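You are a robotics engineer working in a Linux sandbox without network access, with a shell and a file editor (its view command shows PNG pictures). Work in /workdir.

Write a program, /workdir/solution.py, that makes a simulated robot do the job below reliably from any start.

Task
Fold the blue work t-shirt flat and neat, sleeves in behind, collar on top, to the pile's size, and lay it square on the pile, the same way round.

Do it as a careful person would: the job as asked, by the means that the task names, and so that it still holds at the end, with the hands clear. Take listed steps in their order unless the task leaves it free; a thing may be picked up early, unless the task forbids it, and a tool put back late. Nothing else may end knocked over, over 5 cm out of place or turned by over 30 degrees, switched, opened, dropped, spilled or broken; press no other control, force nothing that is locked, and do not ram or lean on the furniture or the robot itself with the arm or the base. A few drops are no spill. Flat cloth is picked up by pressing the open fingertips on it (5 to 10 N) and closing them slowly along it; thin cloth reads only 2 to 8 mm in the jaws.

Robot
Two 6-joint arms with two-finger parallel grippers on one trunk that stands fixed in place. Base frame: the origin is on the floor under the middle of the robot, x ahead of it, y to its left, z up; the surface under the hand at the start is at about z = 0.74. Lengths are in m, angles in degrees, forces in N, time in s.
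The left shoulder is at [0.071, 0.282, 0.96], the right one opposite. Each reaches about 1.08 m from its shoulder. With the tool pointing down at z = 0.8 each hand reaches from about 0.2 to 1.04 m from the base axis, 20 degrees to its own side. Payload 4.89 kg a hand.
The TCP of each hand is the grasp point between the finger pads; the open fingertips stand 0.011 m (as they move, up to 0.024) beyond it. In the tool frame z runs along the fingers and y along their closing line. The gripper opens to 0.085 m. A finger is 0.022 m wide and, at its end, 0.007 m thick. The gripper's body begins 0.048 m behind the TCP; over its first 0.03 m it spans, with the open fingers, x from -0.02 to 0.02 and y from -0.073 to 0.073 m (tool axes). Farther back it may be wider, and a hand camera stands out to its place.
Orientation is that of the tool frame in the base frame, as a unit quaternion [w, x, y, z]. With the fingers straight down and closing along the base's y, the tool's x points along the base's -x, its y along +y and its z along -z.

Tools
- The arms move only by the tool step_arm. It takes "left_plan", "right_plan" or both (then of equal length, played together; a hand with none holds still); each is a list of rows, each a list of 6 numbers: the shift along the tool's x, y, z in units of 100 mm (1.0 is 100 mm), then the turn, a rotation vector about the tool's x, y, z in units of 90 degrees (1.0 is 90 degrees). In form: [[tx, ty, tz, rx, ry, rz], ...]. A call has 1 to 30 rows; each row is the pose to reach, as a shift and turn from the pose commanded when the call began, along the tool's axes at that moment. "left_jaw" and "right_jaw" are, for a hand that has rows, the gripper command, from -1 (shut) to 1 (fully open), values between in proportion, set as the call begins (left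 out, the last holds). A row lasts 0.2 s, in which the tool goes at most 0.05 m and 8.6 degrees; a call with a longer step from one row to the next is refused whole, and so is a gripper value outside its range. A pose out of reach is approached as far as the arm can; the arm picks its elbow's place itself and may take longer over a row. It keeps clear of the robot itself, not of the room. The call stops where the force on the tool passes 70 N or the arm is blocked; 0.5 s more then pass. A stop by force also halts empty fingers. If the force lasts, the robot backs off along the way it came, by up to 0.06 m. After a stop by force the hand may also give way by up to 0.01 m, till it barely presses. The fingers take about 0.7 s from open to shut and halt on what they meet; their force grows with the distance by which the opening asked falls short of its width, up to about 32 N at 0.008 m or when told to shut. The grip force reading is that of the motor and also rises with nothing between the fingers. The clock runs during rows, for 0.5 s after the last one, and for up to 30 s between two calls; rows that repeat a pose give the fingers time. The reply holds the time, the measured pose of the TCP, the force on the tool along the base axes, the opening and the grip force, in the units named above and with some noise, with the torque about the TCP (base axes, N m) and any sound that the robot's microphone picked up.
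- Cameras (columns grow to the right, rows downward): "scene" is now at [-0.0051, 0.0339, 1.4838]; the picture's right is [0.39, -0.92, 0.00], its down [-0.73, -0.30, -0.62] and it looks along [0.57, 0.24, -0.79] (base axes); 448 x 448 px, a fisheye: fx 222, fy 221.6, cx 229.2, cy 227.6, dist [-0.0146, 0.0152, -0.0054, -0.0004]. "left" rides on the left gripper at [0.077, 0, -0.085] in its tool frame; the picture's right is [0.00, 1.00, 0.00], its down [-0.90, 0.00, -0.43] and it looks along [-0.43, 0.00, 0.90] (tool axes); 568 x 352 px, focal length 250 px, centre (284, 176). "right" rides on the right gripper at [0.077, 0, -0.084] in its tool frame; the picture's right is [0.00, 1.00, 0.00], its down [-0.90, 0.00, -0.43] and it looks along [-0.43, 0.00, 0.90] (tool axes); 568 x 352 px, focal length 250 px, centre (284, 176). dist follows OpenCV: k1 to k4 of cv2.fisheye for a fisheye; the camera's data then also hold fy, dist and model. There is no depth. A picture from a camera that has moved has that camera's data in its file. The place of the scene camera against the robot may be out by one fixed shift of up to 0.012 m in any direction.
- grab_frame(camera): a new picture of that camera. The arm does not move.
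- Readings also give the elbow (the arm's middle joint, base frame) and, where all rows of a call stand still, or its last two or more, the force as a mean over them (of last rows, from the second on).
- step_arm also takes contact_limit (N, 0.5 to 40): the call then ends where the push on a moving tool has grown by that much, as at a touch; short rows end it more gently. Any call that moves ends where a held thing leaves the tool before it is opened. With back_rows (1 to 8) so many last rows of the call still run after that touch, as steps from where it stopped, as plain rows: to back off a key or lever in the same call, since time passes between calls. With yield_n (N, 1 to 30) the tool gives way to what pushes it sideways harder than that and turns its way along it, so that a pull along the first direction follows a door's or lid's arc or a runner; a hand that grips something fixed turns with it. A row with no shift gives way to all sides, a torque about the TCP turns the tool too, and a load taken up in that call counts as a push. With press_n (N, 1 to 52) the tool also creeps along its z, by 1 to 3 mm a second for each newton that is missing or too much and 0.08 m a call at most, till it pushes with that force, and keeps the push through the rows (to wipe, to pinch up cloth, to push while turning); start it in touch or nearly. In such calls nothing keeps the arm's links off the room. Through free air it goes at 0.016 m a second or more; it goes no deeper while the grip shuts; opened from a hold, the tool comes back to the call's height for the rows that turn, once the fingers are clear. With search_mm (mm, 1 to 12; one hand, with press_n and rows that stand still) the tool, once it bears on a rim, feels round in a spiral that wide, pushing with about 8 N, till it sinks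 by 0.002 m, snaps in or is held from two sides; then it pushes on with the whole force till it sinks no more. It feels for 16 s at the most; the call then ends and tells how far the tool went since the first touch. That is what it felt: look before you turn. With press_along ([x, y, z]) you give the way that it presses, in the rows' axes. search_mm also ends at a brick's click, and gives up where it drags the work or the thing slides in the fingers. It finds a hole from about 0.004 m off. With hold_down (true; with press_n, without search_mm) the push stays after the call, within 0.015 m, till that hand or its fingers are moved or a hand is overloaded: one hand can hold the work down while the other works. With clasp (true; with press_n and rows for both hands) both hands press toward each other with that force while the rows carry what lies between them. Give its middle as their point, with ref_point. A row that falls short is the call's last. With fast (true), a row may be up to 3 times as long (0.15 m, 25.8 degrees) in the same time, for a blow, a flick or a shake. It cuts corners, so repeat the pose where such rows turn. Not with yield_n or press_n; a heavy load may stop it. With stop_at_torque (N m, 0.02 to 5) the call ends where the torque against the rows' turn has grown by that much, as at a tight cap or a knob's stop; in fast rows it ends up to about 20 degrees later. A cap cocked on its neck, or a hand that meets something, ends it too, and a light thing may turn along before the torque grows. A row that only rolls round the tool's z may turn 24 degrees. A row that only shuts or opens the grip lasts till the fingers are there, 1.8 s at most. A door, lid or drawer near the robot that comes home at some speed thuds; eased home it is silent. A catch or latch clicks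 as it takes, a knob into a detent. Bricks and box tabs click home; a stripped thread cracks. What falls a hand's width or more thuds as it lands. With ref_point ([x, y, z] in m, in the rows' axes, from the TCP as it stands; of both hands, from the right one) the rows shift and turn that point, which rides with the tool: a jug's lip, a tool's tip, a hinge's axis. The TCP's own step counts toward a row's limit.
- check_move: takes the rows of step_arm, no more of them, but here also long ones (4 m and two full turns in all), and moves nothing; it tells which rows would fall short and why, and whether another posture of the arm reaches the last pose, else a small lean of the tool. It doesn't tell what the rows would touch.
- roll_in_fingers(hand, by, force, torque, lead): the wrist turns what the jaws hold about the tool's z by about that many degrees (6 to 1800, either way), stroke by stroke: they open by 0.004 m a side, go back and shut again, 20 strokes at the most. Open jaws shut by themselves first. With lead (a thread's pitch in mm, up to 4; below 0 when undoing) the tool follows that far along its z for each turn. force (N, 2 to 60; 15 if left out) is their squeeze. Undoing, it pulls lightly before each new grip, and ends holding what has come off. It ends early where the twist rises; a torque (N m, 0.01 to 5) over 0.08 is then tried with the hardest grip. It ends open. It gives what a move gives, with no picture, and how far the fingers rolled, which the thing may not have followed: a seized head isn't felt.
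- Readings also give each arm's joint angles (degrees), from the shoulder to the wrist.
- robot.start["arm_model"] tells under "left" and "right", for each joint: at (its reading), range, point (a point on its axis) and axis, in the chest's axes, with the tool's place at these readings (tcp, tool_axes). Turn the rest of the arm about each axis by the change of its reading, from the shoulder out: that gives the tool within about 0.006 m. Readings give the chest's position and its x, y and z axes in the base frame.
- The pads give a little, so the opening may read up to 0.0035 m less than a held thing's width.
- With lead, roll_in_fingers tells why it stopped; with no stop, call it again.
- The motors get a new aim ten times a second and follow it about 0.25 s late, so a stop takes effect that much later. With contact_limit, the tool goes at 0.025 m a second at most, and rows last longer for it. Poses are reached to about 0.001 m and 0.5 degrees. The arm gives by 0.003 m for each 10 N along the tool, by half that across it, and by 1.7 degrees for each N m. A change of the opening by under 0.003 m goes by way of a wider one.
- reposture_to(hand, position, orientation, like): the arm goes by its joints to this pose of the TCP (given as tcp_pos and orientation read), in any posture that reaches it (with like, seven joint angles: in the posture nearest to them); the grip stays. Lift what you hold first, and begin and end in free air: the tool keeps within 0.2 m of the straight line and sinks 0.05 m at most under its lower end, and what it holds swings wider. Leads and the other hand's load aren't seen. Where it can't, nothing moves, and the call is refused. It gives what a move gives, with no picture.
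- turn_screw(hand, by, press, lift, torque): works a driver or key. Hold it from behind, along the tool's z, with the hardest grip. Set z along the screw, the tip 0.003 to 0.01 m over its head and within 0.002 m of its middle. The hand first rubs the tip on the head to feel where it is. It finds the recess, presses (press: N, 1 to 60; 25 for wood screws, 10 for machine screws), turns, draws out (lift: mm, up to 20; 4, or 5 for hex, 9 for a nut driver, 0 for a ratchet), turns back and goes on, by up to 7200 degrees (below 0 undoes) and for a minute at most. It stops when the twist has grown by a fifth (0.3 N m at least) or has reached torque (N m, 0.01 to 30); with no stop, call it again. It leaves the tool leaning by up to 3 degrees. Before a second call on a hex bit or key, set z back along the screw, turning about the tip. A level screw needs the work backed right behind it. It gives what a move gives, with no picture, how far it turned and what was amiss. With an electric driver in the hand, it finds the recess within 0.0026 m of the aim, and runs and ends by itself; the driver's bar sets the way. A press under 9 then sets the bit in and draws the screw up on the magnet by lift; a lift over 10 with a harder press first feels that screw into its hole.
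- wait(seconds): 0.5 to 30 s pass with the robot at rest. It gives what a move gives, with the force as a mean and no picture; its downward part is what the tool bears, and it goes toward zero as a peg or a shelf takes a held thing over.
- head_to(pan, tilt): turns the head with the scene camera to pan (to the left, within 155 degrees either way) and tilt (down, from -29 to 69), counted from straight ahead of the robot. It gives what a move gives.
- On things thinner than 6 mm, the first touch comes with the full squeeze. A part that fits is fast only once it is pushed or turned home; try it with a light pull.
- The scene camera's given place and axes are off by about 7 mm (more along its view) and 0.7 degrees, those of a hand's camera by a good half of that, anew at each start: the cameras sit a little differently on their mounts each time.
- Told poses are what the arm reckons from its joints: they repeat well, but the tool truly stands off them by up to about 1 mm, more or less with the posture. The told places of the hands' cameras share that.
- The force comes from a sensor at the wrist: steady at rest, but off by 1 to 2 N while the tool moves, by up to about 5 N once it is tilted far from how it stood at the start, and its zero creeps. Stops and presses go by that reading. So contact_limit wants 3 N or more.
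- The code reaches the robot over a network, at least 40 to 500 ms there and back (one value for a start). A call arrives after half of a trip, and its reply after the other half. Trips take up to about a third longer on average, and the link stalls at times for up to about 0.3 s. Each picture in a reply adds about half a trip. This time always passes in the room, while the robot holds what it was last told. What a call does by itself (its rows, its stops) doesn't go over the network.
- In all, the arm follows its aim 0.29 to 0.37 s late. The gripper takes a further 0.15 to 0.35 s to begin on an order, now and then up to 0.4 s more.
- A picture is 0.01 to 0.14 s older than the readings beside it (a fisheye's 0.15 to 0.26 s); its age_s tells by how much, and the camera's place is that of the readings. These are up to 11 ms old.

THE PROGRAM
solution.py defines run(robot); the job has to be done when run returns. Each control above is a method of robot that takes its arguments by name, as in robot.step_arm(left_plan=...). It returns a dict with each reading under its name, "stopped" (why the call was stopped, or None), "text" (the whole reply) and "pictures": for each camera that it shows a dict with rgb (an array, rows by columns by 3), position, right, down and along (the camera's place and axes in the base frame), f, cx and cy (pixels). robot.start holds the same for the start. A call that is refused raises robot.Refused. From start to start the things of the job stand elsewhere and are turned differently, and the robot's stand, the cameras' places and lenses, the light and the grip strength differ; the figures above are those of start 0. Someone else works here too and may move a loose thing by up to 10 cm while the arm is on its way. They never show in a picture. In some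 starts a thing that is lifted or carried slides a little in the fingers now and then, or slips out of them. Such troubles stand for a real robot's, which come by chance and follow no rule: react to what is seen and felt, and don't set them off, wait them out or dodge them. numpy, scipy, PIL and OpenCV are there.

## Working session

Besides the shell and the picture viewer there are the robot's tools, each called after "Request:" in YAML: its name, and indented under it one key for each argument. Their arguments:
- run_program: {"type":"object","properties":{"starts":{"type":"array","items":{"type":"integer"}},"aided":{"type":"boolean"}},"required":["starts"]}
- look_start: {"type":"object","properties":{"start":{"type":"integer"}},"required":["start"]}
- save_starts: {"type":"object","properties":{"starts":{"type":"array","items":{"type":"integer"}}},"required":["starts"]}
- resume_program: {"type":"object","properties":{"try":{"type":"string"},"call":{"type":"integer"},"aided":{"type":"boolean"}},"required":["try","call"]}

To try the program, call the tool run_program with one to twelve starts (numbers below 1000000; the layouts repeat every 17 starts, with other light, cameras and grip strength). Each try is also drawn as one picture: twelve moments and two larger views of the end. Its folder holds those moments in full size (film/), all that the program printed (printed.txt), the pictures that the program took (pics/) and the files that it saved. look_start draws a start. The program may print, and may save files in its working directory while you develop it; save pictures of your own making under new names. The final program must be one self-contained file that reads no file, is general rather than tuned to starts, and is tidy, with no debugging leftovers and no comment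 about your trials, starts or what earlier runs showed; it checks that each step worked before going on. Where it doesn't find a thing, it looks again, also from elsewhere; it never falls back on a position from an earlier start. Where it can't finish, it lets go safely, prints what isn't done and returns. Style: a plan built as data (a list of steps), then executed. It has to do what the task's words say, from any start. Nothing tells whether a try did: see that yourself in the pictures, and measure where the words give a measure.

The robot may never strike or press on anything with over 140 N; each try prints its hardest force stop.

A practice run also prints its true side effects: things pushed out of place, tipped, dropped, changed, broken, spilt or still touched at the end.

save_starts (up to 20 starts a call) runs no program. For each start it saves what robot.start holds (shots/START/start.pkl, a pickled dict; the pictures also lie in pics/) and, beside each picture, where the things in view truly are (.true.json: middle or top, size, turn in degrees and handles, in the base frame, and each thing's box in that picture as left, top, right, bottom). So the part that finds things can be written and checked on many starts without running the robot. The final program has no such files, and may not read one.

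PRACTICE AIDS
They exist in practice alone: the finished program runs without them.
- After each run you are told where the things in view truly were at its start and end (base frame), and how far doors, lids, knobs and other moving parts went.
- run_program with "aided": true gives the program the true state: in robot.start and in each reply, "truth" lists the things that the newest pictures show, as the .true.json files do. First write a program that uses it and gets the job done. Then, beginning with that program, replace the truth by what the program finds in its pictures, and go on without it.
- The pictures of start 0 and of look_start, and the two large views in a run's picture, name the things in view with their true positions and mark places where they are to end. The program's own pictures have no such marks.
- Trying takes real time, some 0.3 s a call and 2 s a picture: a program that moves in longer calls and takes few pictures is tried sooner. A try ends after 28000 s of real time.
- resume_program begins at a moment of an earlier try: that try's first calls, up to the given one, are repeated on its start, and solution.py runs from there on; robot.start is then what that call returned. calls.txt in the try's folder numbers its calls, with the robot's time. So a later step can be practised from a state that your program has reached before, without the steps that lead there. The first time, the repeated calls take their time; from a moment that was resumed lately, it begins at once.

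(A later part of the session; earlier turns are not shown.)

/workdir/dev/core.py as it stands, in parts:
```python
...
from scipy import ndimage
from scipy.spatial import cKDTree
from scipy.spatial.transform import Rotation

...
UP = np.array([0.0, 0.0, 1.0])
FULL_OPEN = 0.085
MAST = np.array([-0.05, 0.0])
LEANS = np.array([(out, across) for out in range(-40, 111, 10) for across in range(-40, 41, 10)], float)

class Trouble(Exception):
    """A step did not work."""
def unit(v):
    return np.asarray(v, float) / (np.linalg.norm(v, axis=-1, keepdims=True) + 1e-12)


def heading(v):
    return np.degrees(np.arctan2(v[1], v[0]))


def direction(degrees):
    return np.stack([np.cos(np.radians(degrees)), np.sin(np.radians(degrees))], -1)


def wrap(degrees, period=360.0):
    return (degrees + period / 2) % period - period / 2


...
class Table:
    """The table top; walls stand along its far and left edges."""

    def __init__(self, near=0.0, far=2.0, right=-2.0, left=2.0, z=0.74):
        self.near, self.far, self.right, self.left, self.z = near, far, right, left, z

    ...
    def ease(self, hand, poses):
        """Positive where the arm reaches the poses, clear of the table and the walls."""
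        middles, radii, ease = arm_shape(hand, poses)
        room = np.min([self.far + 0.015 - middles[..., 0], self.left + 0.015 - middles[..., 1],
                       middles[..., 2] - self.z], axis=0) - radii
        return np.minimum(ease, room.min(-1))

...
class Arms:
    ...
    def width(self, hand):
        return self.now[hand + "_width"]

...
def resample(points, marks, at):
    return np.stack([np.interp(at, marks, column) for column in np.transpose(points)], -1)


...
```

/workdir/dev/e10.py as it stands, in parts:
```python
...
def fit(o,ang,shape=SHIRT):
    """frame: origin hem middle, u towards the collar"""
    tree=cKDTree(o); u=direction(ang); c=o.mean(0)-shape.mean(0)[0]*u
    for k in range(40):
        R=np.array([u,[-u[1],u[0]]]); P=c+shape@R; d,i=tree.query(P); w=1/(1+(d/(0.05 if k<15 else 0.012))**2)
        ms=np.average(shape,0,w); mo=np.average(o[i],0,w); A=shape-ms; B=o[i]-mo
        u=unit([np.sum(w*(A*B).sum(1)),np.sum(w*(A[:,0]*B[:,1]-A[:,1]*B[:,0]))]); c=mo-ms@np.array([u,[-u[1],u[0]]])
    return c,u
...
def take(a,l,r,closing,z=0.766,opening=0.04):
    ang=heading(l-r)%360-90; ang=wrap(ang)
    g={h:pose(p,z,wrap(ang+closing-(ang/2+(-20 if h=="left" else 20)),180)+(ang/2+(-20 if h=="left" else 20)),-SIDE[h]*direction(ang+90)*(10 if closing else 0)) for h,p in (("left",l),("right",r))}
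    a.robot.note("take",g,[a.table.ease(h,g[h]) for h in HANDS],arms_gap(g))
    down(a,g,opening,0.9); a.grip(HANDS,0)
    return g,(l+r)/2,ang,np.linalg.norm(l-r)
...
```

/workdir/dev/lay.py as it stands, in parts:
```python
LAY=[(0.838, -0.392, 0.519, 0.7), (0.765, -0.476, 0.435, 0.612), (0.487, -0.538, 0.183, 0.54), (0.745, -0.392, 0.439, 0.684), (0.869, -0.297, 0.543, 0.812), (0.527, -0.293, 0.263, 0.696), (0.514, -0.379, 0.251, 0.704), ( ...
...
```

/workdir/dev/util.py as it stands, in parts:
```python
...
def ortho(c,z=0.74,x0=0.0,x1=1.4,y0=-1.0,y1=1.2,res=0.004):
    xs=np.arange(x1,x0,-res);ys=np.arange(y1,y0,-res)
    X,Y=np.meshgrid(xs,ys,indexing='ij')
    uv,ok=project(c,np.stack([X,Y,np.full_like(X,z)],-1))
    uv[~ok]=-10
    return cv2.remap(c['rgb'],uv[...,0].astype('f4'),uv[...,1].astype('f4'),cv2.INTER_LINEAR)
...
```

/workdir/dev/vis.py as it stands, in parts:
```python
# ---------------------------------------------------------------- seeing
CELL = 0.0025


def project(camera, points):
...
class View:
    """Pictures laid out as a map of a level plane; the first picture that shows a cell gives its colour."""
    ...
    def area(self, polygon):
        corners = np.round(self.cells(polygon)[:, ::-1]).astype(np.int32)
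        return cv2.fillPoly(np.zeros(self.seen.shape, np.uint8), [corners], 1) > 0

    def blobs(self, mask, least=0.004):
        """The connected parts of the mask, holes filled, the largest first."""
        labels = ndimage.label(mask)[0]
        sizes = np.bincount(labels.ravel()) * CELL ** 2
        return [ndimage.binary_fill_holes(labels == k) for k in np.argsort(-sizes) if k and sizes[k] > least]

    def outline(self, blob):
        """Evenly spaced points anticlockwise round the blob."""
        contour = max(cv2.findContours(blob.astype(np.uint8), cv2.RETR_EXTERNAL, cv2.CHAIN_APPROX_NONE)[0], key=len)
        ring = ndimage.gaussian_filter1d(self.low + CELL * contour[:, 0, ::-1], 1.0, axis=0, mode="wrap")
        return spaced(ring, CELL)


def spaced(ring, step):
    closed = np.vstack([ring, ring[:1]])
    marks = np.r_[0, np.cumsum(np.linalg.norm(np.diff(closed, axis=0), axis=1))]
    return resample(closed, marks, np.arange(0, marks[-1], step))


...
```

```bash
cd /workdir; cat dev/e10.py dev/mock.py dev/m10.py dev/lay.py dev/top.py dev/util.py; ls; ls runs 2>/dev/null | tail -30
```

```text
HALF=np.array([(0,0.235),(0.385,0.235),(0.37,0.275),(0.51,0.335),(0.60,0.19),(0.645,0.085),(0.66,0.07),(0.645,0.03)])
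SHIRT=spaced(np.vstack([HALF*[1,-1],HALF[::-1]]),0.005)
def fit(o,ang,shape=SHIRT):
    """frame: origin hem middle, u towards the collar"""
    tree=cKDTree(o); u=direction(ang); c=o.mean(0)-shape.mean(0)[0]*u
    for k in range(40):
        R=np.array([u,[-u[1],u[0]]]); P=c+shape@R; d,i=tree.query(P); w=1/(1+(d/(0.05 if k<15 else 0.012))**2)
        ms=np.average(shape,0,w); mo=np.average(o[i],0,w); A=shape-ms; B=o[i]-mo
        u=unit([np.sum(w*(A*B).sum(1)),np.sum(w*(A[:,0]*B[:,1]-A[:,1]*B[:,0]))]); c=mo-ms@np.array([u,[-u[1],u[0]]])
    return c,u
class Fr:
    def __init__(s,o,c,u):
        s.c=c; s.u=u; s.v=np.array([-u[1],u[0]]); s.v*=np.sign(s.v[0]) if abs(s.v[0])>.5 else 1; s.see(o)
    def see(s,o): s.o=o; s.l=(o-s.c)@s.u; s.w=(o-s.c)@s.v
    def at(s,l,w): return s.c+l*s.u+w*s.v
    def ends(s,w): m=np.abs(s.w-w)<0.005; return s.l[m].min(),s.l[m].max()
    def sides(s,l): m=np.abs(s.l-l)<0.005; return s.w[m].min(),s.w[m].max()
def fold_under(a,F,side,ws,closing):
    hem,sh=("right","left") if F.u[1]>0 else ("left","right")
    P={hem:F.at(F.ends(ws[0])[0]+0.016,ws[0]),sh:F.at(F.ends(ws[1])[1]-0.02,ws[1])}
    G=pinch(a,{h:(P[h],heading(F.v)+closing) for h in HANDS},strict=3,opening=0.035)
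    out={hem:-F.u*0.006,sh:F.u*0.006}; d=-side*F.v
    a.go({h:[moved(G[h],P[h]+out[h]+d*s,0.745+z) for s,z in ((0.02,0.08),(0.12,0.22),(0.23,0.25))] for h in HANDS},rest=2); see(a.robot)
    a.go({h:[moved(G[h],P[h]+out[h]+d*s,0.745+z) for s,z in ((0.03,0.06),(0.005,0.032))] for h in HANDS},speed=0.2)
    release(a,HANDS,0.04)
def pair(G,mid,ang,w,z,ang0):
    return {h:pose(np.add(mid,SIDE[h]*w/2*direction(ang+90)),z,G[h][3]+ang-ang0) for h in HANDS}
def gop(a,*ps,**k): a.go({h:[p[h] for p in ps] for h in HANDS},**k)
def take(a,l,r,closing,z=0.766,opening=0.04):
    ang=heading(l-r)%360-90; ang=wrap(ang)
    g={h:pose(p,z,wrap(ang+closing-(ang/2+(-20 if h=="left" else 20)),180)+(ang/2+(-20 if h=="left" else 20)),-SIDE[h]*direction(ang+90)*(10 if closing else 0)) for h,p in (("left",l),("right",r))}
    a.robot.note("take",g,[a.table.ease(h,g[h]) for h in HANDS],arms_gap(g))
    down(a,g,opening,0.9); a.grip(HANDS,0)
    return g,(l+r)/2,ang,np.linalg.norm(l-r)
def t6(a,o,ang):
    u=direction(ang); F=Fr(o,o.mean(0),u); F.v=direction(ang+90); F.see(o)
    l=F.l.max()-0.11; lo,hi=F.sides(l); rest=l-F.l.min()
    G,mid,a0,w=take(a,F.at(l,hi-0.025),F.at(l,lo+0.025),90,z=0.768)
    yaw=a.pile["yaw"]+90; pc=np.array(a.pile["centre"][:2]); S=lambda s:pc+s*direction(yaw)
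    gop(a,pair(G,mid-0.08*u,a0,w,0.9,a0),pair(G,mid-0.12*u,a0,w,0.84+rest,a0)); see(a.robot)
    gop(a,pair(G,S(-0.22),yaw,w,0.84+rest,a0),rest=3); see(a.robot)
    gop(a,pair(G,S(0.05),yaw,w,0.84,a0),pair(G,S(0.078),yaw,w,0.815,a0),speed=0.2); see(a.robot)
    release(a,HANDS,0.045); look_pile(a)
def main(robot):
    robot,a=setup(robot); T=a.table; V=a.var; yc=T.left-0.44; robot.note("var",V)
    P3=V in (0,1,2,3)
    H="right" if P3 else "left"; O=OTHER[H]; s=SIDE[H]
    robot.head_to(pan=10, tilt=42)
    K=see(robot); d=unit(K[5]-K[0])
    if P3: park(a,"left")
    G=pinch(a,{H:(K[0]+0.012*d,heading(d)+90)},over=0.95)
    xm=max(T.near+0.3,0.55); L=G[H]; ym=yc-0.1*P3
    a.go({H:[moved(L,z=1.1),moved(L,[xm,ym-0.2*s*(1-P3)],1.58),moved(L,[xm,ym-0.1],1.48),moved(L,[xm,ym+(0.25 if s>0 else -0.45)],1.15)]})
    K=see(robot); robot.grab_frame(camera=O)
    d=unit(a.aim[H][:2]-K[2])
    G.update(pinch(a,{O:(K[2]+0.015*d,heading(d)+90)},strict=0.3))
    xn=max(T.near+0.08,0.38)
    carry(a,G,(xm-0.05,yc-0.1*P3,1.25,0.5),(xn,yc,1.29,0.70),(T.near+0.62,yc,0.8,0.70))
    if P3:
        release(a,HANDS,0.05,0.1); survey(a); K=see(robot); d=unit(K[5]-K[1]); e=unit(K[5]-K[2])
        G=pinch(a,{"left":(K[2]+0.015*e,heading(e)+90)},strict=0.3)
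        a.go({"left":[moved(G["left"],K[2]-[0.2,0],0.95)]}); K=see(robot)
        G.update(pinch(a,{"right":(K[1]+0.015*d,heading(d)+90)},strict=0.3,over=0.85,then={"right":[[xn,yc-0.35,1.4]]}))
        y=yc-0.075
    else:
        release(a,["left"],0.05,0.1); K=see(robot); d=unit(K[5]-K[3])
        G.update(pinch(a,{"left":(K[3]+0.015*d,heading(d)+90)},strict=0.3,over=0.9,then={"left":[[xn,yc+0.35,1.3]]}))
        carry(a,G,(xm,yc,1.1,0.55),(xn,yc,1.35,0.64),(T.near+0.62,yc,0.83,0.64))
        release(a,["left"],0.05,0.1); K=see(robot); d=unit(K[5]-K[1])
        G.update(pinch(a,{"left":(K[1]+0.015*d,heading(d)+90)},strict=0.5,over=0.9,then={"left":[[xn,yc+0.35,1.4]]}))
        y=yc+0.075
    carry(a,G,(xm,yc-0.1*(1-P3),1.1,0.40),(xm,y,1.49,0.46))
    w=0.48 if V in (3,7) else stretch(a,G,xm,y,1.49,0.46,0.50)
    carry(a,G,(xn-0.05,y,1.49,w),speed=0.15,rest=3); see(robot)
    if V in (5,7):
        x=xn+0.41
        a.go({"right":[moved(G["right"],[x,y-w/2],0.97),moved(G["right"],[x-0.04,y-w/2],0.9),moved(G["right"],[x-0.17,y-w/2+0.02],0.78)],
              "left":[moved(G["left"],[x+0.06,y+w/2],0.90),moved(G["left"],[x+0.08,y+w/2],0.83),moved(G["left"],[x+0.02,y+w/2+0.01],0.775)]})
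    else: carry(a,G,(T.near+0.66,y,0.775,w),fast=V in (2,6),speed=0.6 if V in (2,6) else 0.24)
    release(a,HANDS); o=survey(a); K=see(robot)
    yaw=a.pile["yaw"]+90; pc=np.array(a.pile["centre"][:2]); S=lambda s:pc+s*direction(yaw)
    if P3:
        F=Fr(o,*fit(o,100)); cl=90*(V%2); sd=-1 if V==2 else 1
        fold_under(a,F,sd,(sd*0.148,sd*0.148),cl)
        F.see(survey(a)); k=int(sd>0)
        fold_under(a,F,-sd,[F.sides(l)[k]-sd*0.29 for l in (0.06,0.56)],cl)
        F.see(survey(a)); l=F.l.max()-0.378; lo,hi=F.sides(l)
        G,mid,a0,w=take(a,F.at(l,lo+0.022),F.at(l,hi-0.022),90)
        gop(a,pair(G,mid,a0,w,1.0,a0),pair(G,mid,a0,w,1.21,a0)); see(robot)
        z=0.78
        if V==3: S=lambda s:np.array([T.near+0.3+s,0.15]); z=0.74
        gop(a,pair(G,S(0.2),yaw,w,z+0.43,a0),speed=0.2,rest=3); see(robot)
        gop(a,pair(G,S(-0.15),yaw,w,z+0.07,a0),pair(G,S(-0.18),yaw,w,z+0.04,a0),speed=0.2); see(robot)
        release(a,HANDS,0.045)
        if V==3: t6(a,survey(a),0)
        else: look_pile(a)
        return
    shape=SHIRT if V in (4,6) else SHIRT[SHIRT[:,1]<0.12]
    F=Fr(o,*fit(o,-100,shape))
    for sd in {4:(1,-1),6:(-1,1)}.get(V,(-1,)):
        jobs={}
        for h,d,ins,out in (("left",-F.u+sd*F.v,0.02*F.u-0.012*sd*F.v,-0.008),("right",0.3*F.u+sd*F.v,-0.01*F.u-0.02*sd*F.v,0.008)):
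            p=extreme(F.o,d)+ins; far=sd*(p-F.c)@F.v-0.14
            jobs[h]=(p,p-sd*F.v*(2*far-0.02)+out*F.u)
        flip1(a,jobs,m0=20,m1=40); F.see(survey(a))
    l=F.l.max()-0.062; lo,hi=F.sides(l-0.02); rest=l-F.l.min()
    G,mid,a0,w=take(a,F.at(l,lo+0.022),F.at(l,hi-0.022),0 if V in (4,5) else 90)
    if V in (4,6):
        z=0.78
        if V==4: S=lambda s:np.array([T.near+0.3+s,0.15]); z=0.74
        gop(a,pair(G,mid-0.1*F.u,a0,w,1.0,a0),pair(G,mid-0.15*F.u,a0-30,w,1.3,a0)); see(robot)
        gop(a,pair(G,S(0.13),yaw,w,z+rest+0.06,a0),speed=0.2,rest=3); see(robot)
        gop(a,pair(G,S(-0.18),yaw,w,z+0.35,a0)); see(robot)
        gop(a,pair(G,S(0.09),yaw,w,z+0.09,a0),pair(G,S(0.124),yaw,w,z+0.04,a0)); release(a,HANDS,0.045)
        if V==4: t6(a,survey(a),0)
        else: look_pile(a)
    else:
        back=0.38; fold=mid+(back-0.325)*F.u
        gop(a,pair(G,mid,a0,w,0.85,a0),pair(G,fold+0.07*F.u,a0,w,1.08,a0)); see(robot)
        gop(a,pair(G,fold-0.05*F.u,a0,w,1.06,a0),pair(G,fold-0.27*F.u,a0,w,0.84,a0),pair(G,fold-0.30*F.u,a0,w,0.785,a0)); release(a,HANDS,0.045)
        t6(a,survey(a),a0)
"""kinematic mock: checks rows, ease and gap"""
import sys,pickle; sys.path.insert(0,'/workdir')
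import numpy as np, solution as S
from scipy.spatial.transform import Rotation as R
class Mock:
    class Refused(Exception): pass
    def __init__(s,n):
        s.start=pickle.load(open(f'/workdir/shots/{n}/start.pkl','rb')); s.st={k:v for k,v in s.start.items() if k!='pictures'}; s.st['text']=''; s.n=0; s.a=None
    def step_arm(s,**k):
        s.n+=1; P={}; 
        rows=len(k.get('left_plan') or k.get('right_plan')); st0=dict(s.st); worst={}
        for i in range(rows):
            for h in S.HANDS:
                if h+'_plan' in k:
                    w,x,y,z=st0[h+'_orientation']; A=R.from_quat([x,y,z,w]); r=np.array(k[h+'_plan'][i])
                    p=np.array(st0[h+'_tcp_pos'])+A.apply(r[:3]*0.1); B=A*R.from_rotvec(r[3:]*90,degrees=True)
                    w,x,y,z=s.st[h+'_orientation']; m=3 if k.get('fast') else 1
                    if np.linalg.norm(p-s.st[h+'_tcp_pos'])>0.05*m or np.degrees((R.from_quat([x,y,z,w]).inv()*B).magnitude())>8.6*m: print('call',s.n,'ROW TOO LONG')
                    x,y,z,w=B.as_quat(); s.st[h+'_tcp_pos']=p.tolist(); s.st[h+'_orientation']=[w,x,y,z]
                    if h+'_jaw' in k: s.st[h+'_width']=max(0.003,(k[h+'_jaw']+1)/2*0.085)
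            b=S.Arms.__new__(S.Arms); b.now=s.st; P={h:b.measured(h) for h in S.HANDS}
            for key,val in [(h,s.table.ease(h,P[h])+0.006) for h in P]+[('gap',S.arms_gap(P)-0.025)]:
                if val<worst.get(key,(0,))[0]: worst[key]=(round(float(val),3),i,rows)
        if worst: print('call',s.n,worst)
        s.st['time']+=rows*0.2+0.7; s.st['stopped']=None
        return dict(s.st)
    def head_to(s,**k): s.n+=1; return dict(s.st)
    def grab_frame(s,**k): s.n+=1; return {'text':'','pictures':s.start['pictures']}
import sys,json,os; sys.path.insert(0,'/workdir/dev'); os.chdir('/tmp')
from mock import *
tr=json.load(open('/workdir/shots/11/pics/000_scene.true.json'))['things']
for V in range(8):
    m=Mock(11+17*V); m.start['truth']=tr; m.table=S.Table(.327,1.077,-.7,.7); print('V',V)
    P3=V<4; cnt=[0,0]
    def see(r,cam=0):
        cnt[0]+=1; k=cnt[0]
        if k==1: return np.array(tr[0]['own_corners']+[tr[0]['neck'],tr[0]['centre']])[:,:2]
        if k==2: return np.array([[0,0],[0,0],[.62,.05 if P3 else .17],[0,0],[0,0],[0,0]])
        if P3: return np.array([[0,0],[.63,.22],[.96,.62],[0,0],[0,0],[.8,.3]])
        return np.array([[0,0],[.48,.03],[0,0],[.51,.42],[0,0],[.75,.26]])
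    def survey(a):
        T=a.table; a.go({"left":[S.pose([.6,.27],1.3,0,[-8,0])],"right":[S.pose([0.45,-0.3],1.15,0)]},speed=0.6,fast=True)
        cnt[1]+=1; k=cnt[1]-P3+(V in(5,7)); sh=S.SHIRT.copy(); u=S.direction(100 if P3 else -100); v=np.array([-u[1],u[0]]); v*=np.sign(v[0])
        c=np.array([.76,-.11 if P3 else .63]); sd=-1 if V in(2,6) else 1
        if k>=2: sh[:,1]=sd*np.minimum(sd*sh[:,1],.143)
        if k>=3: sh[:,1]=np.clip(sh[:,1],-.143,.143)
        if k>=4:
            sh[:,0]=np.maximum(sh[:,0],.29)
            if V in(3,4): return S.spaced(sh+[.627-.475,.15],.0025)
            return S.spaced(c+.59*u-(sh[:,:1]-.29)*u+sh[:,1:]*v,.0025)
        return S.spaced(c+sh[:,:1]*u+sh[:,1:]*v,.0025)
    S.see=see; S.survey=survey
    import time;t=time.time();S.run(m); print('calls',m.n,round(m.st['time']),'cpu',round(time.time()-t,1))

LAY=[(0.838, -0.392, 0.519, 0.7), (0.765, -0.476, 0.435, 0.612), (0.487, -0.538, 0.183, 0.54), (0.745, -0.392, 0.439, 0.684), (0.869, -0.297, 0.543, 0.812), (0.527, -0.293, 0.263, 0.696), (0.514, -0.379, 0.251, 0.704), (0.862, -0.406, 0.507, 0.7), (0.856, -0.039, 0.559, 0.948), (0.836, -0.277, 0.471, 0.748), (0.491, -0.289, 0.235, 0.724), (0.608, -0.291, 0.327, 0.7), (0.709, -0.379, 0.415, 0.592), (0.777, -0.33, 0.443, 0.692), (0.502, -0.54, 0.183, 0.576), (0.512, -0.346, 0.255, 0.7), (0.845, -0.133, 0.491, 0.856)]
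SIG=np.reshape([139.58, 140.1, 134.44, 117.87, 121.94, 113.86, 81.65, 87.98, 91.89, 119.71, 121.0, 121.94, 107.87, 109.77, 108.29, 105.0, 103.94, 103.17, 108.89, 107.26, 101.96, 135.27, 140.89, 138.63, 133.46, 134.26, 132.36, 98.72, 105.11, 106.16, 164.35, 170.39, 162.59, 118.74, 124.22, 123.21],(12,3))
import sys,json,re; sys.path.insert(0,'/workdir/dev')
from util import *
# top.py cols res files : ortho views of the table's left 1.3 m with 10 cm ticks
L=json.load(open('/workdir/dev/layouts.json'))
cols=int(sys.argv[1]); res=float(sys.argv[2]); ims=[]
import os; wd=float(os.environ.get('WD',0.95)); Z=float(os.environ.get('Z',0.745))
for f in sys.argv[3:]:
    l=L[str(int(re.search(r'start(\d+)',f).group(1))%17)]
    x0,x1,y1=l['x0']-0.06,l['x0']+0.79,l['yL']+0.02-float(os.environ.get('OFF',0))
    o=ortho(loadpic(f),Z,x0,x1,y1-wd,y1,res)[:int(.845/res),:int((wd-.005)/res)].copy()
    for x in np.arange(0,1.41,0.1):
        cv2.putText(o,f'{x:.1f}',(0,int((x1-x)/res)+3),0,0.3,(255,0,0))
        for y in np.arange(-1,1.21,0.1): cv2.circle(o,(int((y1-y)/res),int((x1-x)/res)),1,(255,0,0),-1)
    for y in np.arange(-1,1.21,0.2): cv2.putText(o,f'{y:.1f}',(int((y1-y)/res)-8,o.shape[0]-2),0,0.3,(255,0,0))
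    cv2.putText(o,f.replace('runs/','').replace('pics/','')[:-4],(25,10),0,0.38,(255,255,0))
    ims.append(o)
while len(ims)%cols: ims.append(0*ims[0])
Image.fromarray(np.vstack([np.hstack(ims[k:k+cols]) for k in range(0,len(ims),cols)])).save('/tmp/a.png')
import numpy as np, cv2, pickle, json
from PIL import Image
def project(c,P):
    d=np.asarray(P,float)-np.asarray(c['position'])
    x=d@np.asarray(c['right']);y=d@np.asarray(c['down']);z=d@np.asarray(c['along'])
    if c.get('model')=='fisheye':
        r=np.hypot(x,y)+1e-12; th=np.arctan2(r,z); k=c['dist']
        t=th*(1+k[0]*th**2+k[1]*th**4+k[2]*th**6+k[3]*th**8)
        return np.stack([c['cx']+c['f']*t*x/r,c['cy']+c['fy']*t*y/r],-1),th<1.5
    zz=np.where(z>1e-3,z,1e-3)
    return np.stack([c['cx']+c['f']*x/zz,c['cy']+c['f']*y/zz],-1),z>1e-3
def ortho(c,z=0.74,x0=0.0,x1=1.4,y0=-1.0,y1=1.2,res=0.004):
    xs=np.arange(x1,x0,-res);ys=np.arange(y1,y0,-res)
    X,Y=np.meshgrid(xs,ys,indexing='ij')
    uv,ok=project(c,np.stack([X,Y,np.full_like(X,z)],-1))
    uv[~ok]=-10
    return cv2.remap(c['rgb'],uv[...,0].astype('f4'),uv[...,1].astype('f4'),cv2.INTER_LINEAR)
def loadpic(p):
    c=json.load(open(p[:-4]+'.json')); c['rgb']=np.array(Image.open(p).convert('RGB'))
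    for k in ('position','right','down','along'): c[k]=np.array(c[k])
    return c
dev
pics
runs
shots
solution.py
start0
004_start11
005_start10
005_start11
005_start15
005_start6
006_start10
006_start11
007_start10
007_start11
007_start15
007_start2
007_start5
007_start6
009_start11
009_start28
009_start45
009_start62
009_start79
009_start96
010_start28
011_start28
012_start28
013_start11
013_start113
013_start130
013_start28
013_start45
013_start62
013_start79
013_start96
```

```bash
cd /workdir; ls runs/013_start11 runs/013_start11/pics runs/013_start11/film runs/009_start28/pics runs/007_start11/pics| grep -v json | tr '\n' ' '; cat dev/mont.py dev/crop.py; rm -f /tmp/a.png; python3 dev/mont.py 3 1 shots/0/pics/000_scene.png shots/0/pics/000_left.png shots/0/pics/000_right.png
```

```text
runs/007_start11/pics: 000_left.png 000_right.png 000_scene.png 002_scene.png 011_scene.png 019_scene.png 022_scene.png 034_scene.png 041_left.png 042_scene.png  runs/009_start28/pics: 000_left.png 000_right.png 000_scene.png 002_scene.png 010_scene.png 020_scene.png 038_left.png 039_scene.png 050_scene.png 059_left.png 060_scene.png 079_left.png 080_scene.png  runs/013_start11: calls.txt film film.png log.txt pics printed.txt solution.py  runs/013_start11/film: 00_0s.png 01_1s.png 02_12s.png 03_19s.png 04_20s.png 05_31s.png 06_38s.png 07_44s.png 08_47s.png 09_54s.png 10_56s.png 11_56s.png  runs/013_start11/pics: 000_left.png 000_right.png 000_scene.png 002_scene.png 011_scene.png 012_left.png 024_left.png 025_scene.png 031_scene.png import sys,glob
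from PIL import Image, ImageDraw
# usage: mont.py cols scale files...
cols=int(sys.argv[1]); sc=float(sys.argv[2]); fs=sys.argv[3:]
ims=[Image.open(f).convert('RGB') for f in fs]
ims=[i.resize((int(i.width*sc),int(i.height*sc)),Image.LANCZOS) for i in ims]
for i,f in zip(ims,fs): ImageDraw.Draw(i).text((2,2),'/'.join(f.split('/')[-3:]).replace('pics/','').replace('runs/','')[:-4],fill=(255,255,0))
rows=[ims[k:k+cols] for k in range(0,len(ims),cols)]
W=Image.new('RGB',(max(sum(i.width for i in r) for r in rows),sum(max(i.height for i in r) for r in rows)))
y=0
for r in rows:
    x=0
    for i in r: W.paste(i,(x,y)); x+=i.width
    y+=max(i.height for i in r)
W.save('/tmp/a.png'); print(W.size)
import sys,json,re,os; sys.path.insert(0,'/workdir/dev')
from util import *
# crop.py cols height files: scene pictures cropped round the table, hand pictures whole
cols=int(sys.argv[1]); H=int(sys.argv[2]); ims=[]; W=int(H*1.3)
b=[int(v) for v in os.environ.get('B','90,40,390,290').split(',')]
for f in sys.argv[3:]:
    o=np.array(Image.open(f).convert('RGB'))
    o=o[b[1]:b[3],b[0]:b[2]] if 'scene' in f else o[:,55:-55]
    o=cv2.resize(o,(W,H),interpolation=cv2.INTER_CUBIC)
    cv2.putText(o,f.replace('runs/','').replace('pics/','')[:-4],(2,10),0,0.38,(255,0,0)); ims.append(o)
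while len(ims)%cols: ims.append(0*ims[0])
Image.fromarray(np.vstack([np.hstack(ims[k:k+cols]) for k in range(0,len(ims),cols)])).save('/tmp/a.png')
(1584, 448)
```

View /tmp/a.png

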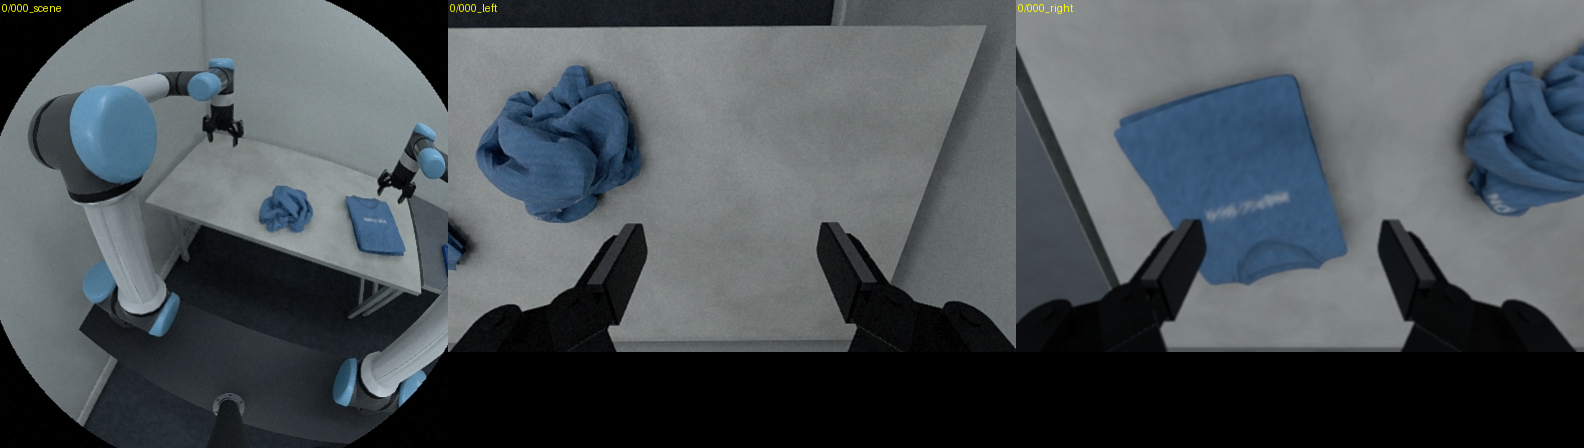

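```bash
cd /workdir; ls runs/*/pics/*_left.png | grep -v 000_ | tr '\n' ' ' | sed 's/runs\///g; s/pics\///g; s/_left.png//g'; rm -f /tmp/a.png; python3 dev/top.py 5 0.003 runs/007_start{10,11,15,2,5,6}/pics/04?_left.png runs/009_start{11,28,45,62,79,96}/pics/03?_left.png runs/009_start{11,28,45}/pics/05?_left.png
```

```text
003_start11/003 003_start11/010 005_start10/026 005_start11/024 005_start15/025 005_start6/026 007_start10/037 007_start10/064 007_start11/041 007_start15/037 007_start5/033 007_start5/056 007_start6/041 007_start6/065 009_start11/038 009_start11/058 009_start11/079 009_start28/038 009_start28/059 009_start28/079 009_start62/036 009_start62/055 009_start62/075 009_start79/037 009_start79/057 009_start79/078 009_start96/039 010_start28/100 012_start28/078 012_start28/088 012_start28/099 012_start28/110 013_start11/012 013_start11/024 013_start113/046 013_start113/058 013_start130/049 013_start130/061 013_start28/013 013_start28/025 013_start28/053 013_start28/067 013_start28/079 013_start45/012 013_start45/024 013_start45/050 013_start45/063 013_start45/076 013_start62/012 013_start62/024 013_start62/047 013_start62/060 013_start62/073 013_start62/087 013_start79/050 013_start96/049 013_start96/061 Traceback (most recent call last):
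  File "/workdir/dev/top.py", line 10, in <module>
    o=ortho(loadpic(f),Z,x0,x1,y1-wd,y1,res)[:int(.845/res),:int((wd-.005)/res)].copy()
            ~~~~~~~^^^
  File "/workdir/dev/util.py", line 19, in loadpic
    c=json.load(open(p[:-4]+'.json')); c['rgb']=np.array(Image.open(p).convert('RGB'))
                ~~~~^^^^^^^^^^^^^^^^
FileNotFoundError: [Errno 2] No such file or directory: 'runs/007_start10/pics/04?_left.json'
```

View /tmp/a.png

```text
The path /tmp/a.png does not exist. Please provide a valid path.
```

```bash
cd /workdir; P(){ for x in "$@"; do echo runs/${x%/*}/pics/${x#*/}_left.png; done; }; rm -f /tmp/a.png; python3 dev/top.py 5 0.003 $(P 007_start10/037 007_start11/041 007_start15/037 007_start5/033 007_start6/041 009_start11/038 009_start28/038 009_start62/036 009_start79/037 009_start96/039 009_start28/059 009_start11/058 013_start62/047 013_start62/060 013_start62/073)
```

```text
(no output)
```

View /tmp/a.png

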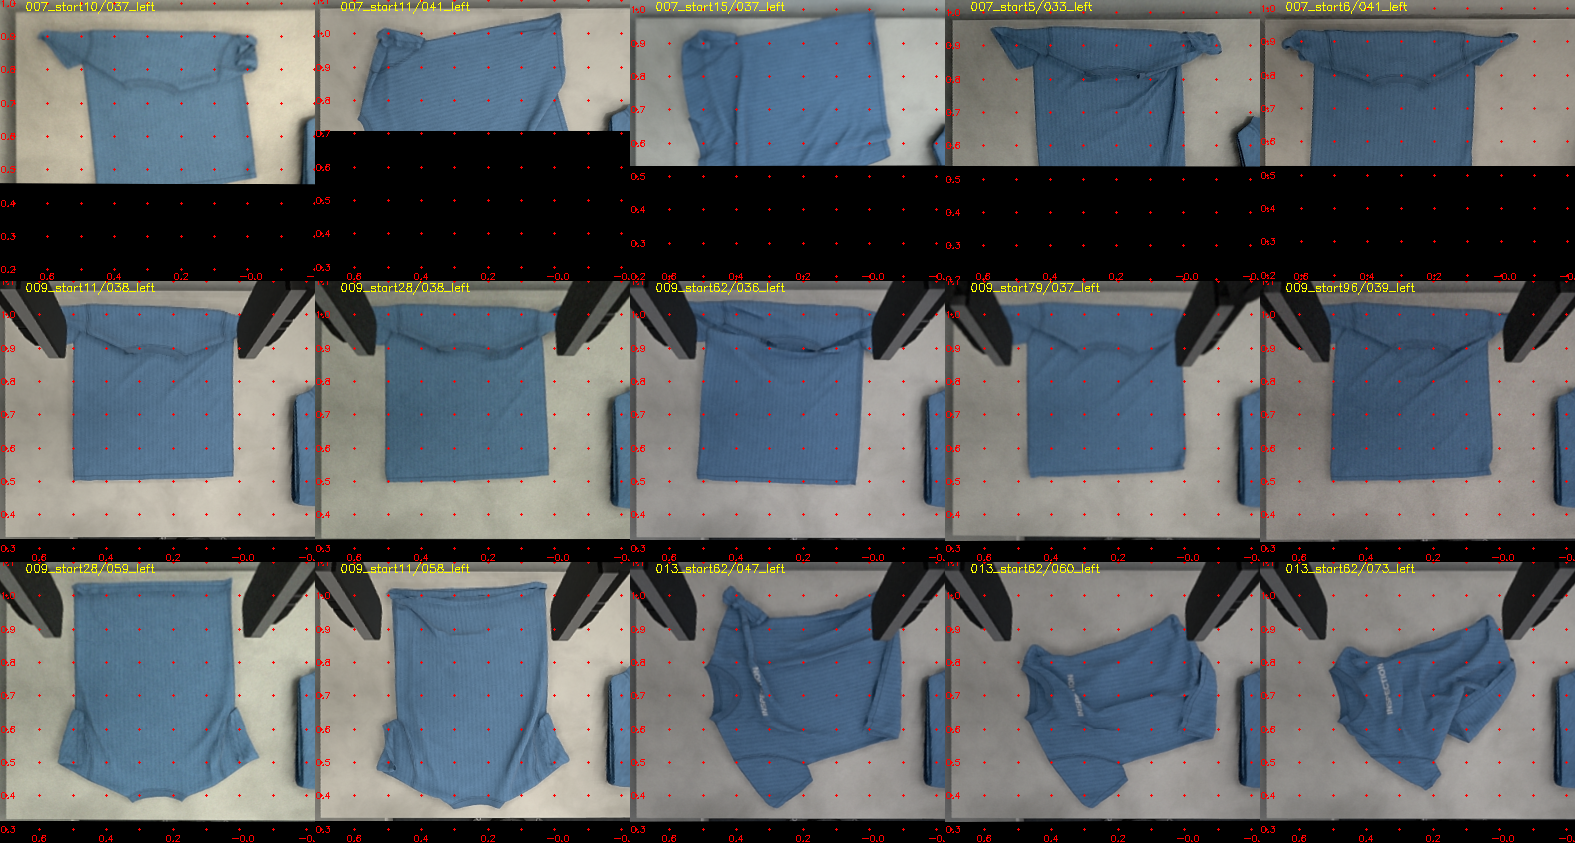

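```bash
cd /workdir; cat > /tmp/v1.py <<'E'
import sys,pickle; sys.path.insert(0,'/workdir/dev'); sys.path.insert(0,'/workdir')
from util import *
ims=[]
for n in (0,2,5,8,12,14,16,45):
    s=pickle.load(open(f'/workdir/shots/{n}/start.pkl','rb')); print(n,s.get('head pan, tilt'),np.round(s['left_tcp_pos'],2),np.round(s['right_tcp_pos'],2))
    ims.append(ortho(s['pictures']['scene'],0.74,0,1.5,-1,1.2,0.0056))
print(s.keys())
Image.fromarray(np.vstack([np.hstack(ims[k:k+4]) for k in (0,4)])).save('/tmp/a.png')
E
rm -f /tmp/a.png; python3 /tmp/v1.py
```

```text
0 [22.7, 51.8] [0.65 0.33 1.08] [ 0.69 -0.31  1.03]
2 [-16.3, 56.3] [ 0.47 -0.    1.12] [ 0.47 -0.39  1.11]
5 [-11.5, 62.2] [0.67 0.36 1.03] [ 0.69 -0.32  1.06]
8 [23.7, 49.5] [0.56 0.53 1.02] [ 0.56 -0.02  1.05]
12 [-30.7, 47.7] [0.61 0.14 1.1 ] [ 0.55 -0.29  1.06]
14 [-16.9, 58.5] [0.56 0.05 1.06] [ 0.43 -0.43  1.09]
16 [13.3, 45.9] [0.6  0.42 1.02] [ 0.56 -0.07  1.04]
45 [7.2, 49.5] [0.63 0.33 1.04] [ 0.52 -0.2   1.08]
dict_keys(['stopped', 'text', 'time', 'left_tcp_pos', 'left_orientation', 'left_ft_force', 'left_wrist_torque', 'left_width', 'left_grip_force', 'left_joint angles', 'left_elbow', 'right_tcp_pos', 'right_orientation', 'right_ft_force', 'right_wrist_torque', 'right_width', 'right_grip_force', 'right_joint angles', 'right_elbow', 'chest position', 'chest axes', 'head pan, tilt', 'pictures', 'arm_model'])
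```

View /tmp/a.png

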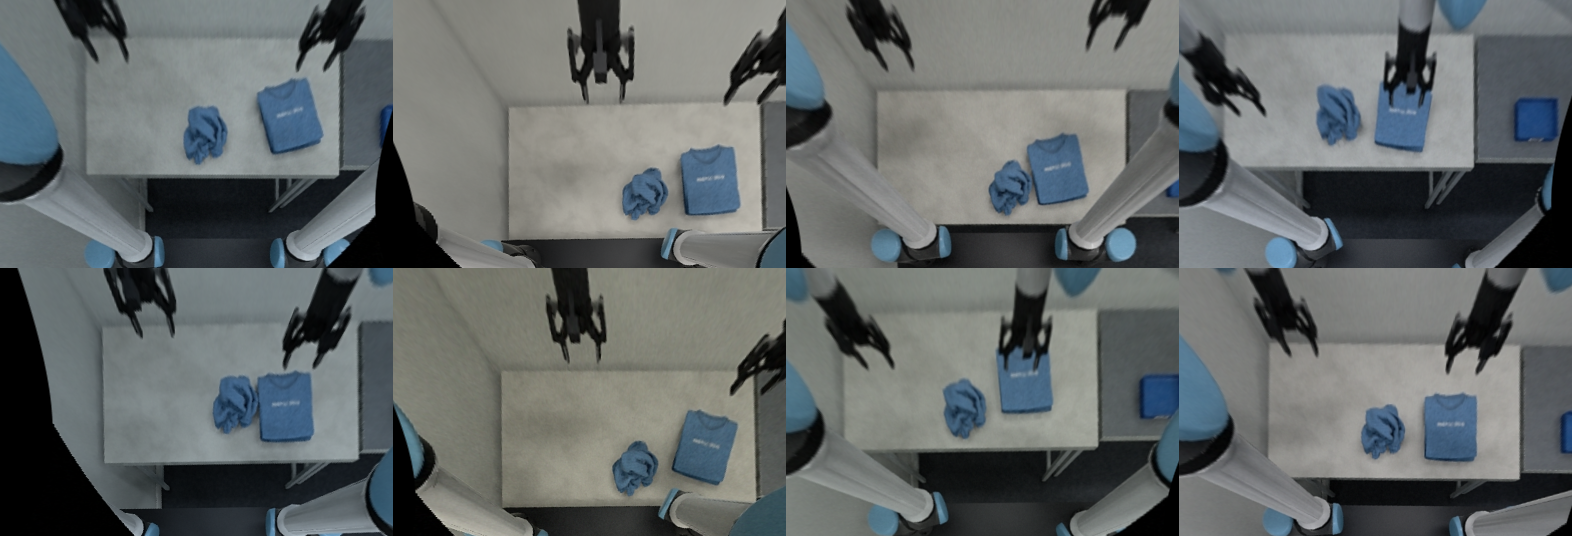

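```bash
cd /workdir; cat > dev/find.py <<'E'


class Frame:
    """Level axes on a shirt: the first runs toward the collar, the second to the left of that."""

    def __init__(self, origin, angle, size=None):
        self.origin, self.angle, self.size = np.array(origin, float), angle, size
        self.axes = direction(np.array([angle, angle + 90.0]))

    def at(self, along, across=0.0):
        return self.origin + np.array([along, across]) @ self.axes

    def local(self, xy):
        return (xy - self.origin) @ self.axes.T

    def corners(self, margin=0.0):
        return self.origin + np.array([(1, 1), (-1, 1), (-1, -1), (1, -1)]) * (self.size / 2 + margin) @ self.axes

    def extent(self, outline, axis, at):
        """Where the outline crosses the line that runs along this axis at that place on the other."""
        local = self.local(outline)
        crossings = local[np.abs(local[:, 1 - axis] - at) < 1.5 * CELL, axis]
        if len(crossings) == 0:
            raise Trouble("the shirt has an unexpected shape")
        return np.array([crossings.min(), crossings.max()])


def find_table(camera, over):
    """The edges of the light top that lies under the given point."""
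    view = View([camera], (0.0, over[1] - 1.3), (1.7, over[1] + 1.3), TABLE_Z)
    light = np.log(view.rgb[..., 0] + 0.3)
    usable = ndimage.binary_erosion(view.seen & ~view.cloth, iterations=8)
    lines = (view.xy[:, 0, 0], view.xy[0, :, 1])
    edges = [over[0] + np.array([-0.2, 0.2]), over[1] + np.array([-0.45, 0.45])]
    for axis in (0, 1, 0):
        step = ndimage.gaussian_filter(light, 3, order=(1 - axis, axis)) * usable
        within = (lines[1 - axis] > edges[1 - axis][0]) & (lines[1 - axis] < edges[1 - axis][1])
        step = np.median(np.compress(within, step, 1 - axis), 1 - axis)
        low = lines[axis][np.argmax(step * (lines[axis] < over[axis] + 0.15))]
        edges[axis] = low, lines[axis][np.argmin(step * (lines[axis] > max(low + 0.4, over[axis])))]
    return Table(*edges[0], *edges[1])


def boxed(outline, angle):
    """The rectangle that the outline's sides follow, near the given angle."""
    frame = Frame(outline.mean(0), angle)
    along = np.linspace(-0.3, 0.3, 15) * np.ptp(frame.local(outline)[:, 0])
    middles = np.array([frame.extent(outline, 1, at).mean() for at in along])
    frame = Frame(frame.origin, angle + np.degrees(np.median((middles[7:] - middles[:8]) / (along[7] - along[0]))))
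    sides = np.median([frame.extent(outline, 1, at) for at in along], axis=0)
    ends = np.array([frame.extent(outline, 0, sides.mean() + k * np.ptp(sides)) for k in np.linspace(-0.35, 0.35, 29)])
    ends = np.array([np.median(ends[:, 0]), ends[:, 1].max()])
    return Frame(frame.at(ends.mean(), sides.mean()), frame.angle, np.array([np.ptp(ends), np.ptp(sides)]))


def find_pile(view):
    """The widest stretch of cloth without creases, as a rectangle that points to its collar."""
    blue = cv2.GaussianBlur(view.rgb[..., 2], (0, 0), 1.0)
    smooth = view.cloth & (blue > 0.75 * ndimage.grey_closing(blue, 11))
    depths = [ndimage.distance_transform_edt(blob) * CELL for blob in view.blobs(smooth | printed(view), 0.04)]
    if not depths:
        return None
    depth = max(depths, key=np.max)
    core = view.blobs(depth > 0.6 * depth.max(), 0)[0]
    middle, size, angle = cv2.minAreaRect(view.xy[core].astype(np.float32))
    box = view.area(Frame(middle, angle, np.array(size)).corners(0.6 * depth.max() + 0.02))
    outline = view.outline(view.blobs(box & view.cloth, 0)[0])
    neck, misfit = match(outline, neck_pattern(0.125))
    return boxed(outline, neck.angle + wrap(angle - neck.angle, 90))


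def printed(view):
    """The light lettering on the cloth."""
    red = cv2.GaussianBlur(view.rgb[..., 0], (0, 0), 1.0)
    inner = ndimage.binary_erosion(ndimage.binary_fill_holes(view.cloth), iterations=6)
    return inner & (red > 1.6 * ndimage.median_filter(red, 21))


def match(outline, pattern):
    """Where a stretch of the outline best follows the pattern, and the mean misfit there."""
    ring, shape = outline @ [1, 1j], pattern @ [1, 1j]
    stretches = ring[(np.arange(len(ring))[:, None] + np.arange(len(shape))) % len(ring)]
    turns = np.exp(1j * np.angle(stretches @ np.conj(shape - shape.mean())))
    rests = stretches - turns[:, None] * shape
    best = rests.std(1).argmin()
    origin = rests[best].mean()
    return Frame((origin.real, origin.imag), np.angle(turns[best], deg=True)), rests[best].std()


def neck_pattern(right, left=None):
    """The outline of a crew neck and its shoulders, so far to each side; the origin is between the collar's tips."""
    line = spaced(np.vstack([NECK[::-1] * [1, -1], NECK]))
    return line[(line[:, 1] > -right) & (line[:, 1] < (left or right))]


def find_hem(outline):
    """The middle of a straight edge between two square corners, and its width."""
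    fits = [(*match(outline, spaced([(0.12, w / 2), (0, w / 2), (0, -w / 2), (0.12, -w / 2)])), w)
            for w in np.arange(0.40, 0.54, 0.005)]
    return min(fits, key=lambda fit: fit[1])


def find_tip(outline, toward):
    """The point of cloth that reaches farthest that way, with the first axis leading into the cloth."""
    k = np.argmax(outline @ unit(toward))
    near = np.take(outline, k + np.arange(-20, 21), axis=0, mode="wrap")
    return Frame(outline[k], heading(unit(near.mean(0) - outline[k]) + 0.5 * direction(heading(near[-1] - near[0]) + 90)))
E
python3 - <<'E'
import re
p='/workdir/dev/vis.py'; s=open(p).read()
s=s.replace('''        return spaced(ring, CELL)


def spaced(ring, step):
    closed = np.vstack([ring, ring[:1]])
    marks = np.r_[0, np.cumsum(np.linalg.norm(np.diff(closed, axis=0), axis=1))]
    return resample(closed, marks, np.arange(0, marks[-1], step))
''','''        return spaced(np.vstack([ring, ring[:1]]))


def spaced(line):
    marks = np.r_[0, np.cumsum(np.linalg.norm(np.diff(line, axis=0), axis=1))]
    return resample(line, marks, np.arange(0, marks[-1], CELL))
''').replace("CELL = 0.0025\n","""CELL = 0.0025
NECK = np.array([(-0.016, 0.001), (-0.011, 0.04), (0.0, 0.075), (-0.013, 0.09), (-0.04, 0.15), (-0.06, 0.19)])
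""")
open(p,'w').write(s)
p='/workdir/dev/core.py'; s=open(p).read()
s=s.replace("FULL_OPEN = 0.085\n","FULL_OPEN = 0.085\nTABLE_Z = 0.74\n").replace("from scipy.spatial import cKDTree\n","")
s=s.replace("""left=2.0, z=0.74):
        self.near, self.far, self.right, self.left, self.z = near, far, right, left, z""","""left=2.0):
        self.near, self.far, self.right, self.left = near, far, right, left""")
s=s.replace("""        room = np.min([self.far + 0.015 - middles[..., 0], self.left + 0.015 - middles[..., 1],
                       middles[..., 2] - self.z], axis=0) - radii""","""        room = np.min([self.far + 0.015 - middles[..., 0], self.left + 0.015 - middles[..., 1],
                       middles[..., 2] - TABLE_Z - 0.06 * (np.arange(len(radii)) < 12)], axis=0) - radii""")
s=s.replace("clear of the table and the walls","clear of the table, what lies on it and the walls")
open(p,'w').write(s)
E
cat dev/core.py dev/vis.py dev/find.py > /tmp/V.py; cat > /tmp/v2.py <<'E'
import sys,pickle,json,os,time; sys.path.insert(0,'/workdir/dev'); sys.path.insert(0,'/tmp')
from V import *
exec(open('/workdir/dev/lay.py').read())
np.set_printoptions(precision=3,suppress=True)
for n in sorted(map(int,os.listdir('/workdir/shots'))):
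    s=pickle.load(open(f'/workdir/shots/{n}/start.pkl','rb')); t0=time.time()
    T=find_table(s['pictures']['scene'],(np.array(s['left_tcp_pos'])+s['right_tcp_pos'])[:2]/2)
    _,_,x0,yl=LAY[n%17]
    tr=json.load(open(f'/workdir/shots/{n}/pics/000_scene.true.json'))['things']
    p=max((t for t in tr if t['name'].startswith('folded')),key=lambda t:t['centre'][2])
    v=View([s['pictures']['scene']],(T.near,T.right),(T.far,T.left),0.775); P=find_pile(v)
    print(n,np.array([T.near-x0,T.far-x0-.75,T.right-yl+1.4,T.left-yl]),P.origin-p['centre'][:2],round(wrap(P.angle-p['yaw']-90),1),P.size,round(time.time()-t0,1))
print(tr)
E
python3 /tmp/v2.py
```

```text
0 [-0.002  0.019  0.     0.02 ] [-0.026 -0.004] -1.6 [0.365 0.287] 0.9
1 [-0.005 -0.008  0.003 -0.012] [-0.02   0.012] -1.6 [0.355 0.273] 0.8
2 [-0.015 -0.008 -0.002  0.013] [-0.019 -0.006] -1.1 [0.36  0.289] 0.8
3 [-0.017  0.001  0.003  0.01 ] [-0.016 -0.01 ] -1.0 [0.36  0.273] 0.8
4 [-0.028 -0.028  0.003 -0.01 ] [-0.015  0.008] -0.4 [0.363 0.281] 0.8
5 [-0.011 -0.015  0.003 -0.004] [ 0.002 -0.008] -4.5 [0.358 0.278] 0.8
6 [-0.018 -0.008  0.001  0.011] [-0.009  0.007] -1.0 [0.363 0.273] 0.9
7 [-0.015 -0.012  0.003 -0.017] [-0.078 -0.01 ] 178.2 [0.303 0.276] 0.8
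8 [-0.002  0.001  0.005 -0.003] [-0.062 -0.004] -0.7 [0.317 0.266] 0.8
9 [-0.006  0.001  0.002  0.012] [-0.018 -0.004] -0.5 [0.358 0.277] 0.8
10 [-0.015 -0.035  0.003 -0.027] [-0.034  0.01 ] -0.6 [0.347 0.265] 0.7
11 [-0.017 -0.014  0.001 -0.009] [-0.032 -0.008] -1.2 [0.356 0.271] 0.8
12 [0.008 0.015 0.003 0.03 ] [-0.02   0.007] 5.0 [0.371 0.295] 0.8
13 [-0.016  0.022  0.002  0.024] [ 0.001 -0.008] -1.4 [0.367 0.282] 0.8
14 [-0.015 -0.008  0.001  0.018] [-0.025  0.021] 0.4 [0.36  0.276] 0.8
15 [-0.013 -0.003 -0.     0.015] [ 0.01  -0.002] -1.1 [0.362 0.286] 0.8
16 [-0.013  0.014  0.001  0.021] [-0.043  0.003] -179.6 [0.288 0.274] 0.8
28 [0.013 0.043 0.008 0.023] [-0. -0.] -1.2 [0.36  0.273] 0.8
45 [-0.012  0.001 -0.007 -0.002] [-0.027 -0.012] -1.4 [0.358 0.273] 0.8
62 [-0.01  -0.004 -0.005 -0.005] [-0.02  -0.009] -0.3 [0.357 0.272] 0.8
79 [0.006 0.026 0.021 0.036] [-0.004  0.014] -0.1 [0.362 0.274] 0.8
96 [-0.005  0.016 -0.007  0.011] [-0.013 -0.007] -1.0 [0.365 0.277] 0.9
113 [-0.01  -0.014  0.026  0.013] [-0.033  0.015] -0.9 [0.354 0.268] 0.8
130 [ 0.001  0.028 -0.034 -0.017] [-0.008 -0.027] -1.6 [0.367 0.279] 0.8
147 [0.008 0.018 0.006 0.003] [-0.007 -0.   ] -0.5 [0.357 0.271] 0.8
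164 [-0.02  -0.014  0.015  0.01 ] [-0.031  0.008] -0.6 [0.355 0.272] 0.8
181 [-0.01   0.018 -0.006  0.014] [-0.016 -0.005] -1.1 [0.365 0.275] 0.8
198 [-0.022 -0.029  0.029  0.011] [-0.039  0.017] -1.0 [0.352 0.27 ] 0.8
[{'name': 'blue work t-shirt', 'centre': [0.564, 0.065, 0.781], 'corners': [[0.703, 0.045, 0.742], [0.586, 0.183, 0.747], [0.432, 0.126, 0.752], [0.535, -0.045, 0.769]], 'top_z': 0.881, 'own_corners': [[0.436, 0.127, 0.742], [0.567, 0.083, 0.741], [0.469, 0.001, 0.743], [0.506, 0.153, 0.741]], 'lies_open': 0.13, 'neck': [0.701, 0.038, 0.749], 'box': [182, 189, 240, 246]}, {'name': 'folded work t-shirt', 'centre': [0.608, -0.291, 0.769], 'size': [0.286, 0.372, 0.02], 'yaw': -89.0, 'tilt': 0, 'foot_top_z': [0.76, 0.779], 'box': [261, 179, 334, 244]}, {'name': 'folded work t-shirt', 'centre': [0.614, -0.299, 0.749], 'size': [0.286, 0.372, 0.02], 'yaw': -92.0, 'tilt': 0, 'foot_top_z': [0.736, 0.762], 'box': [267, 229, 332, 248]}]
```

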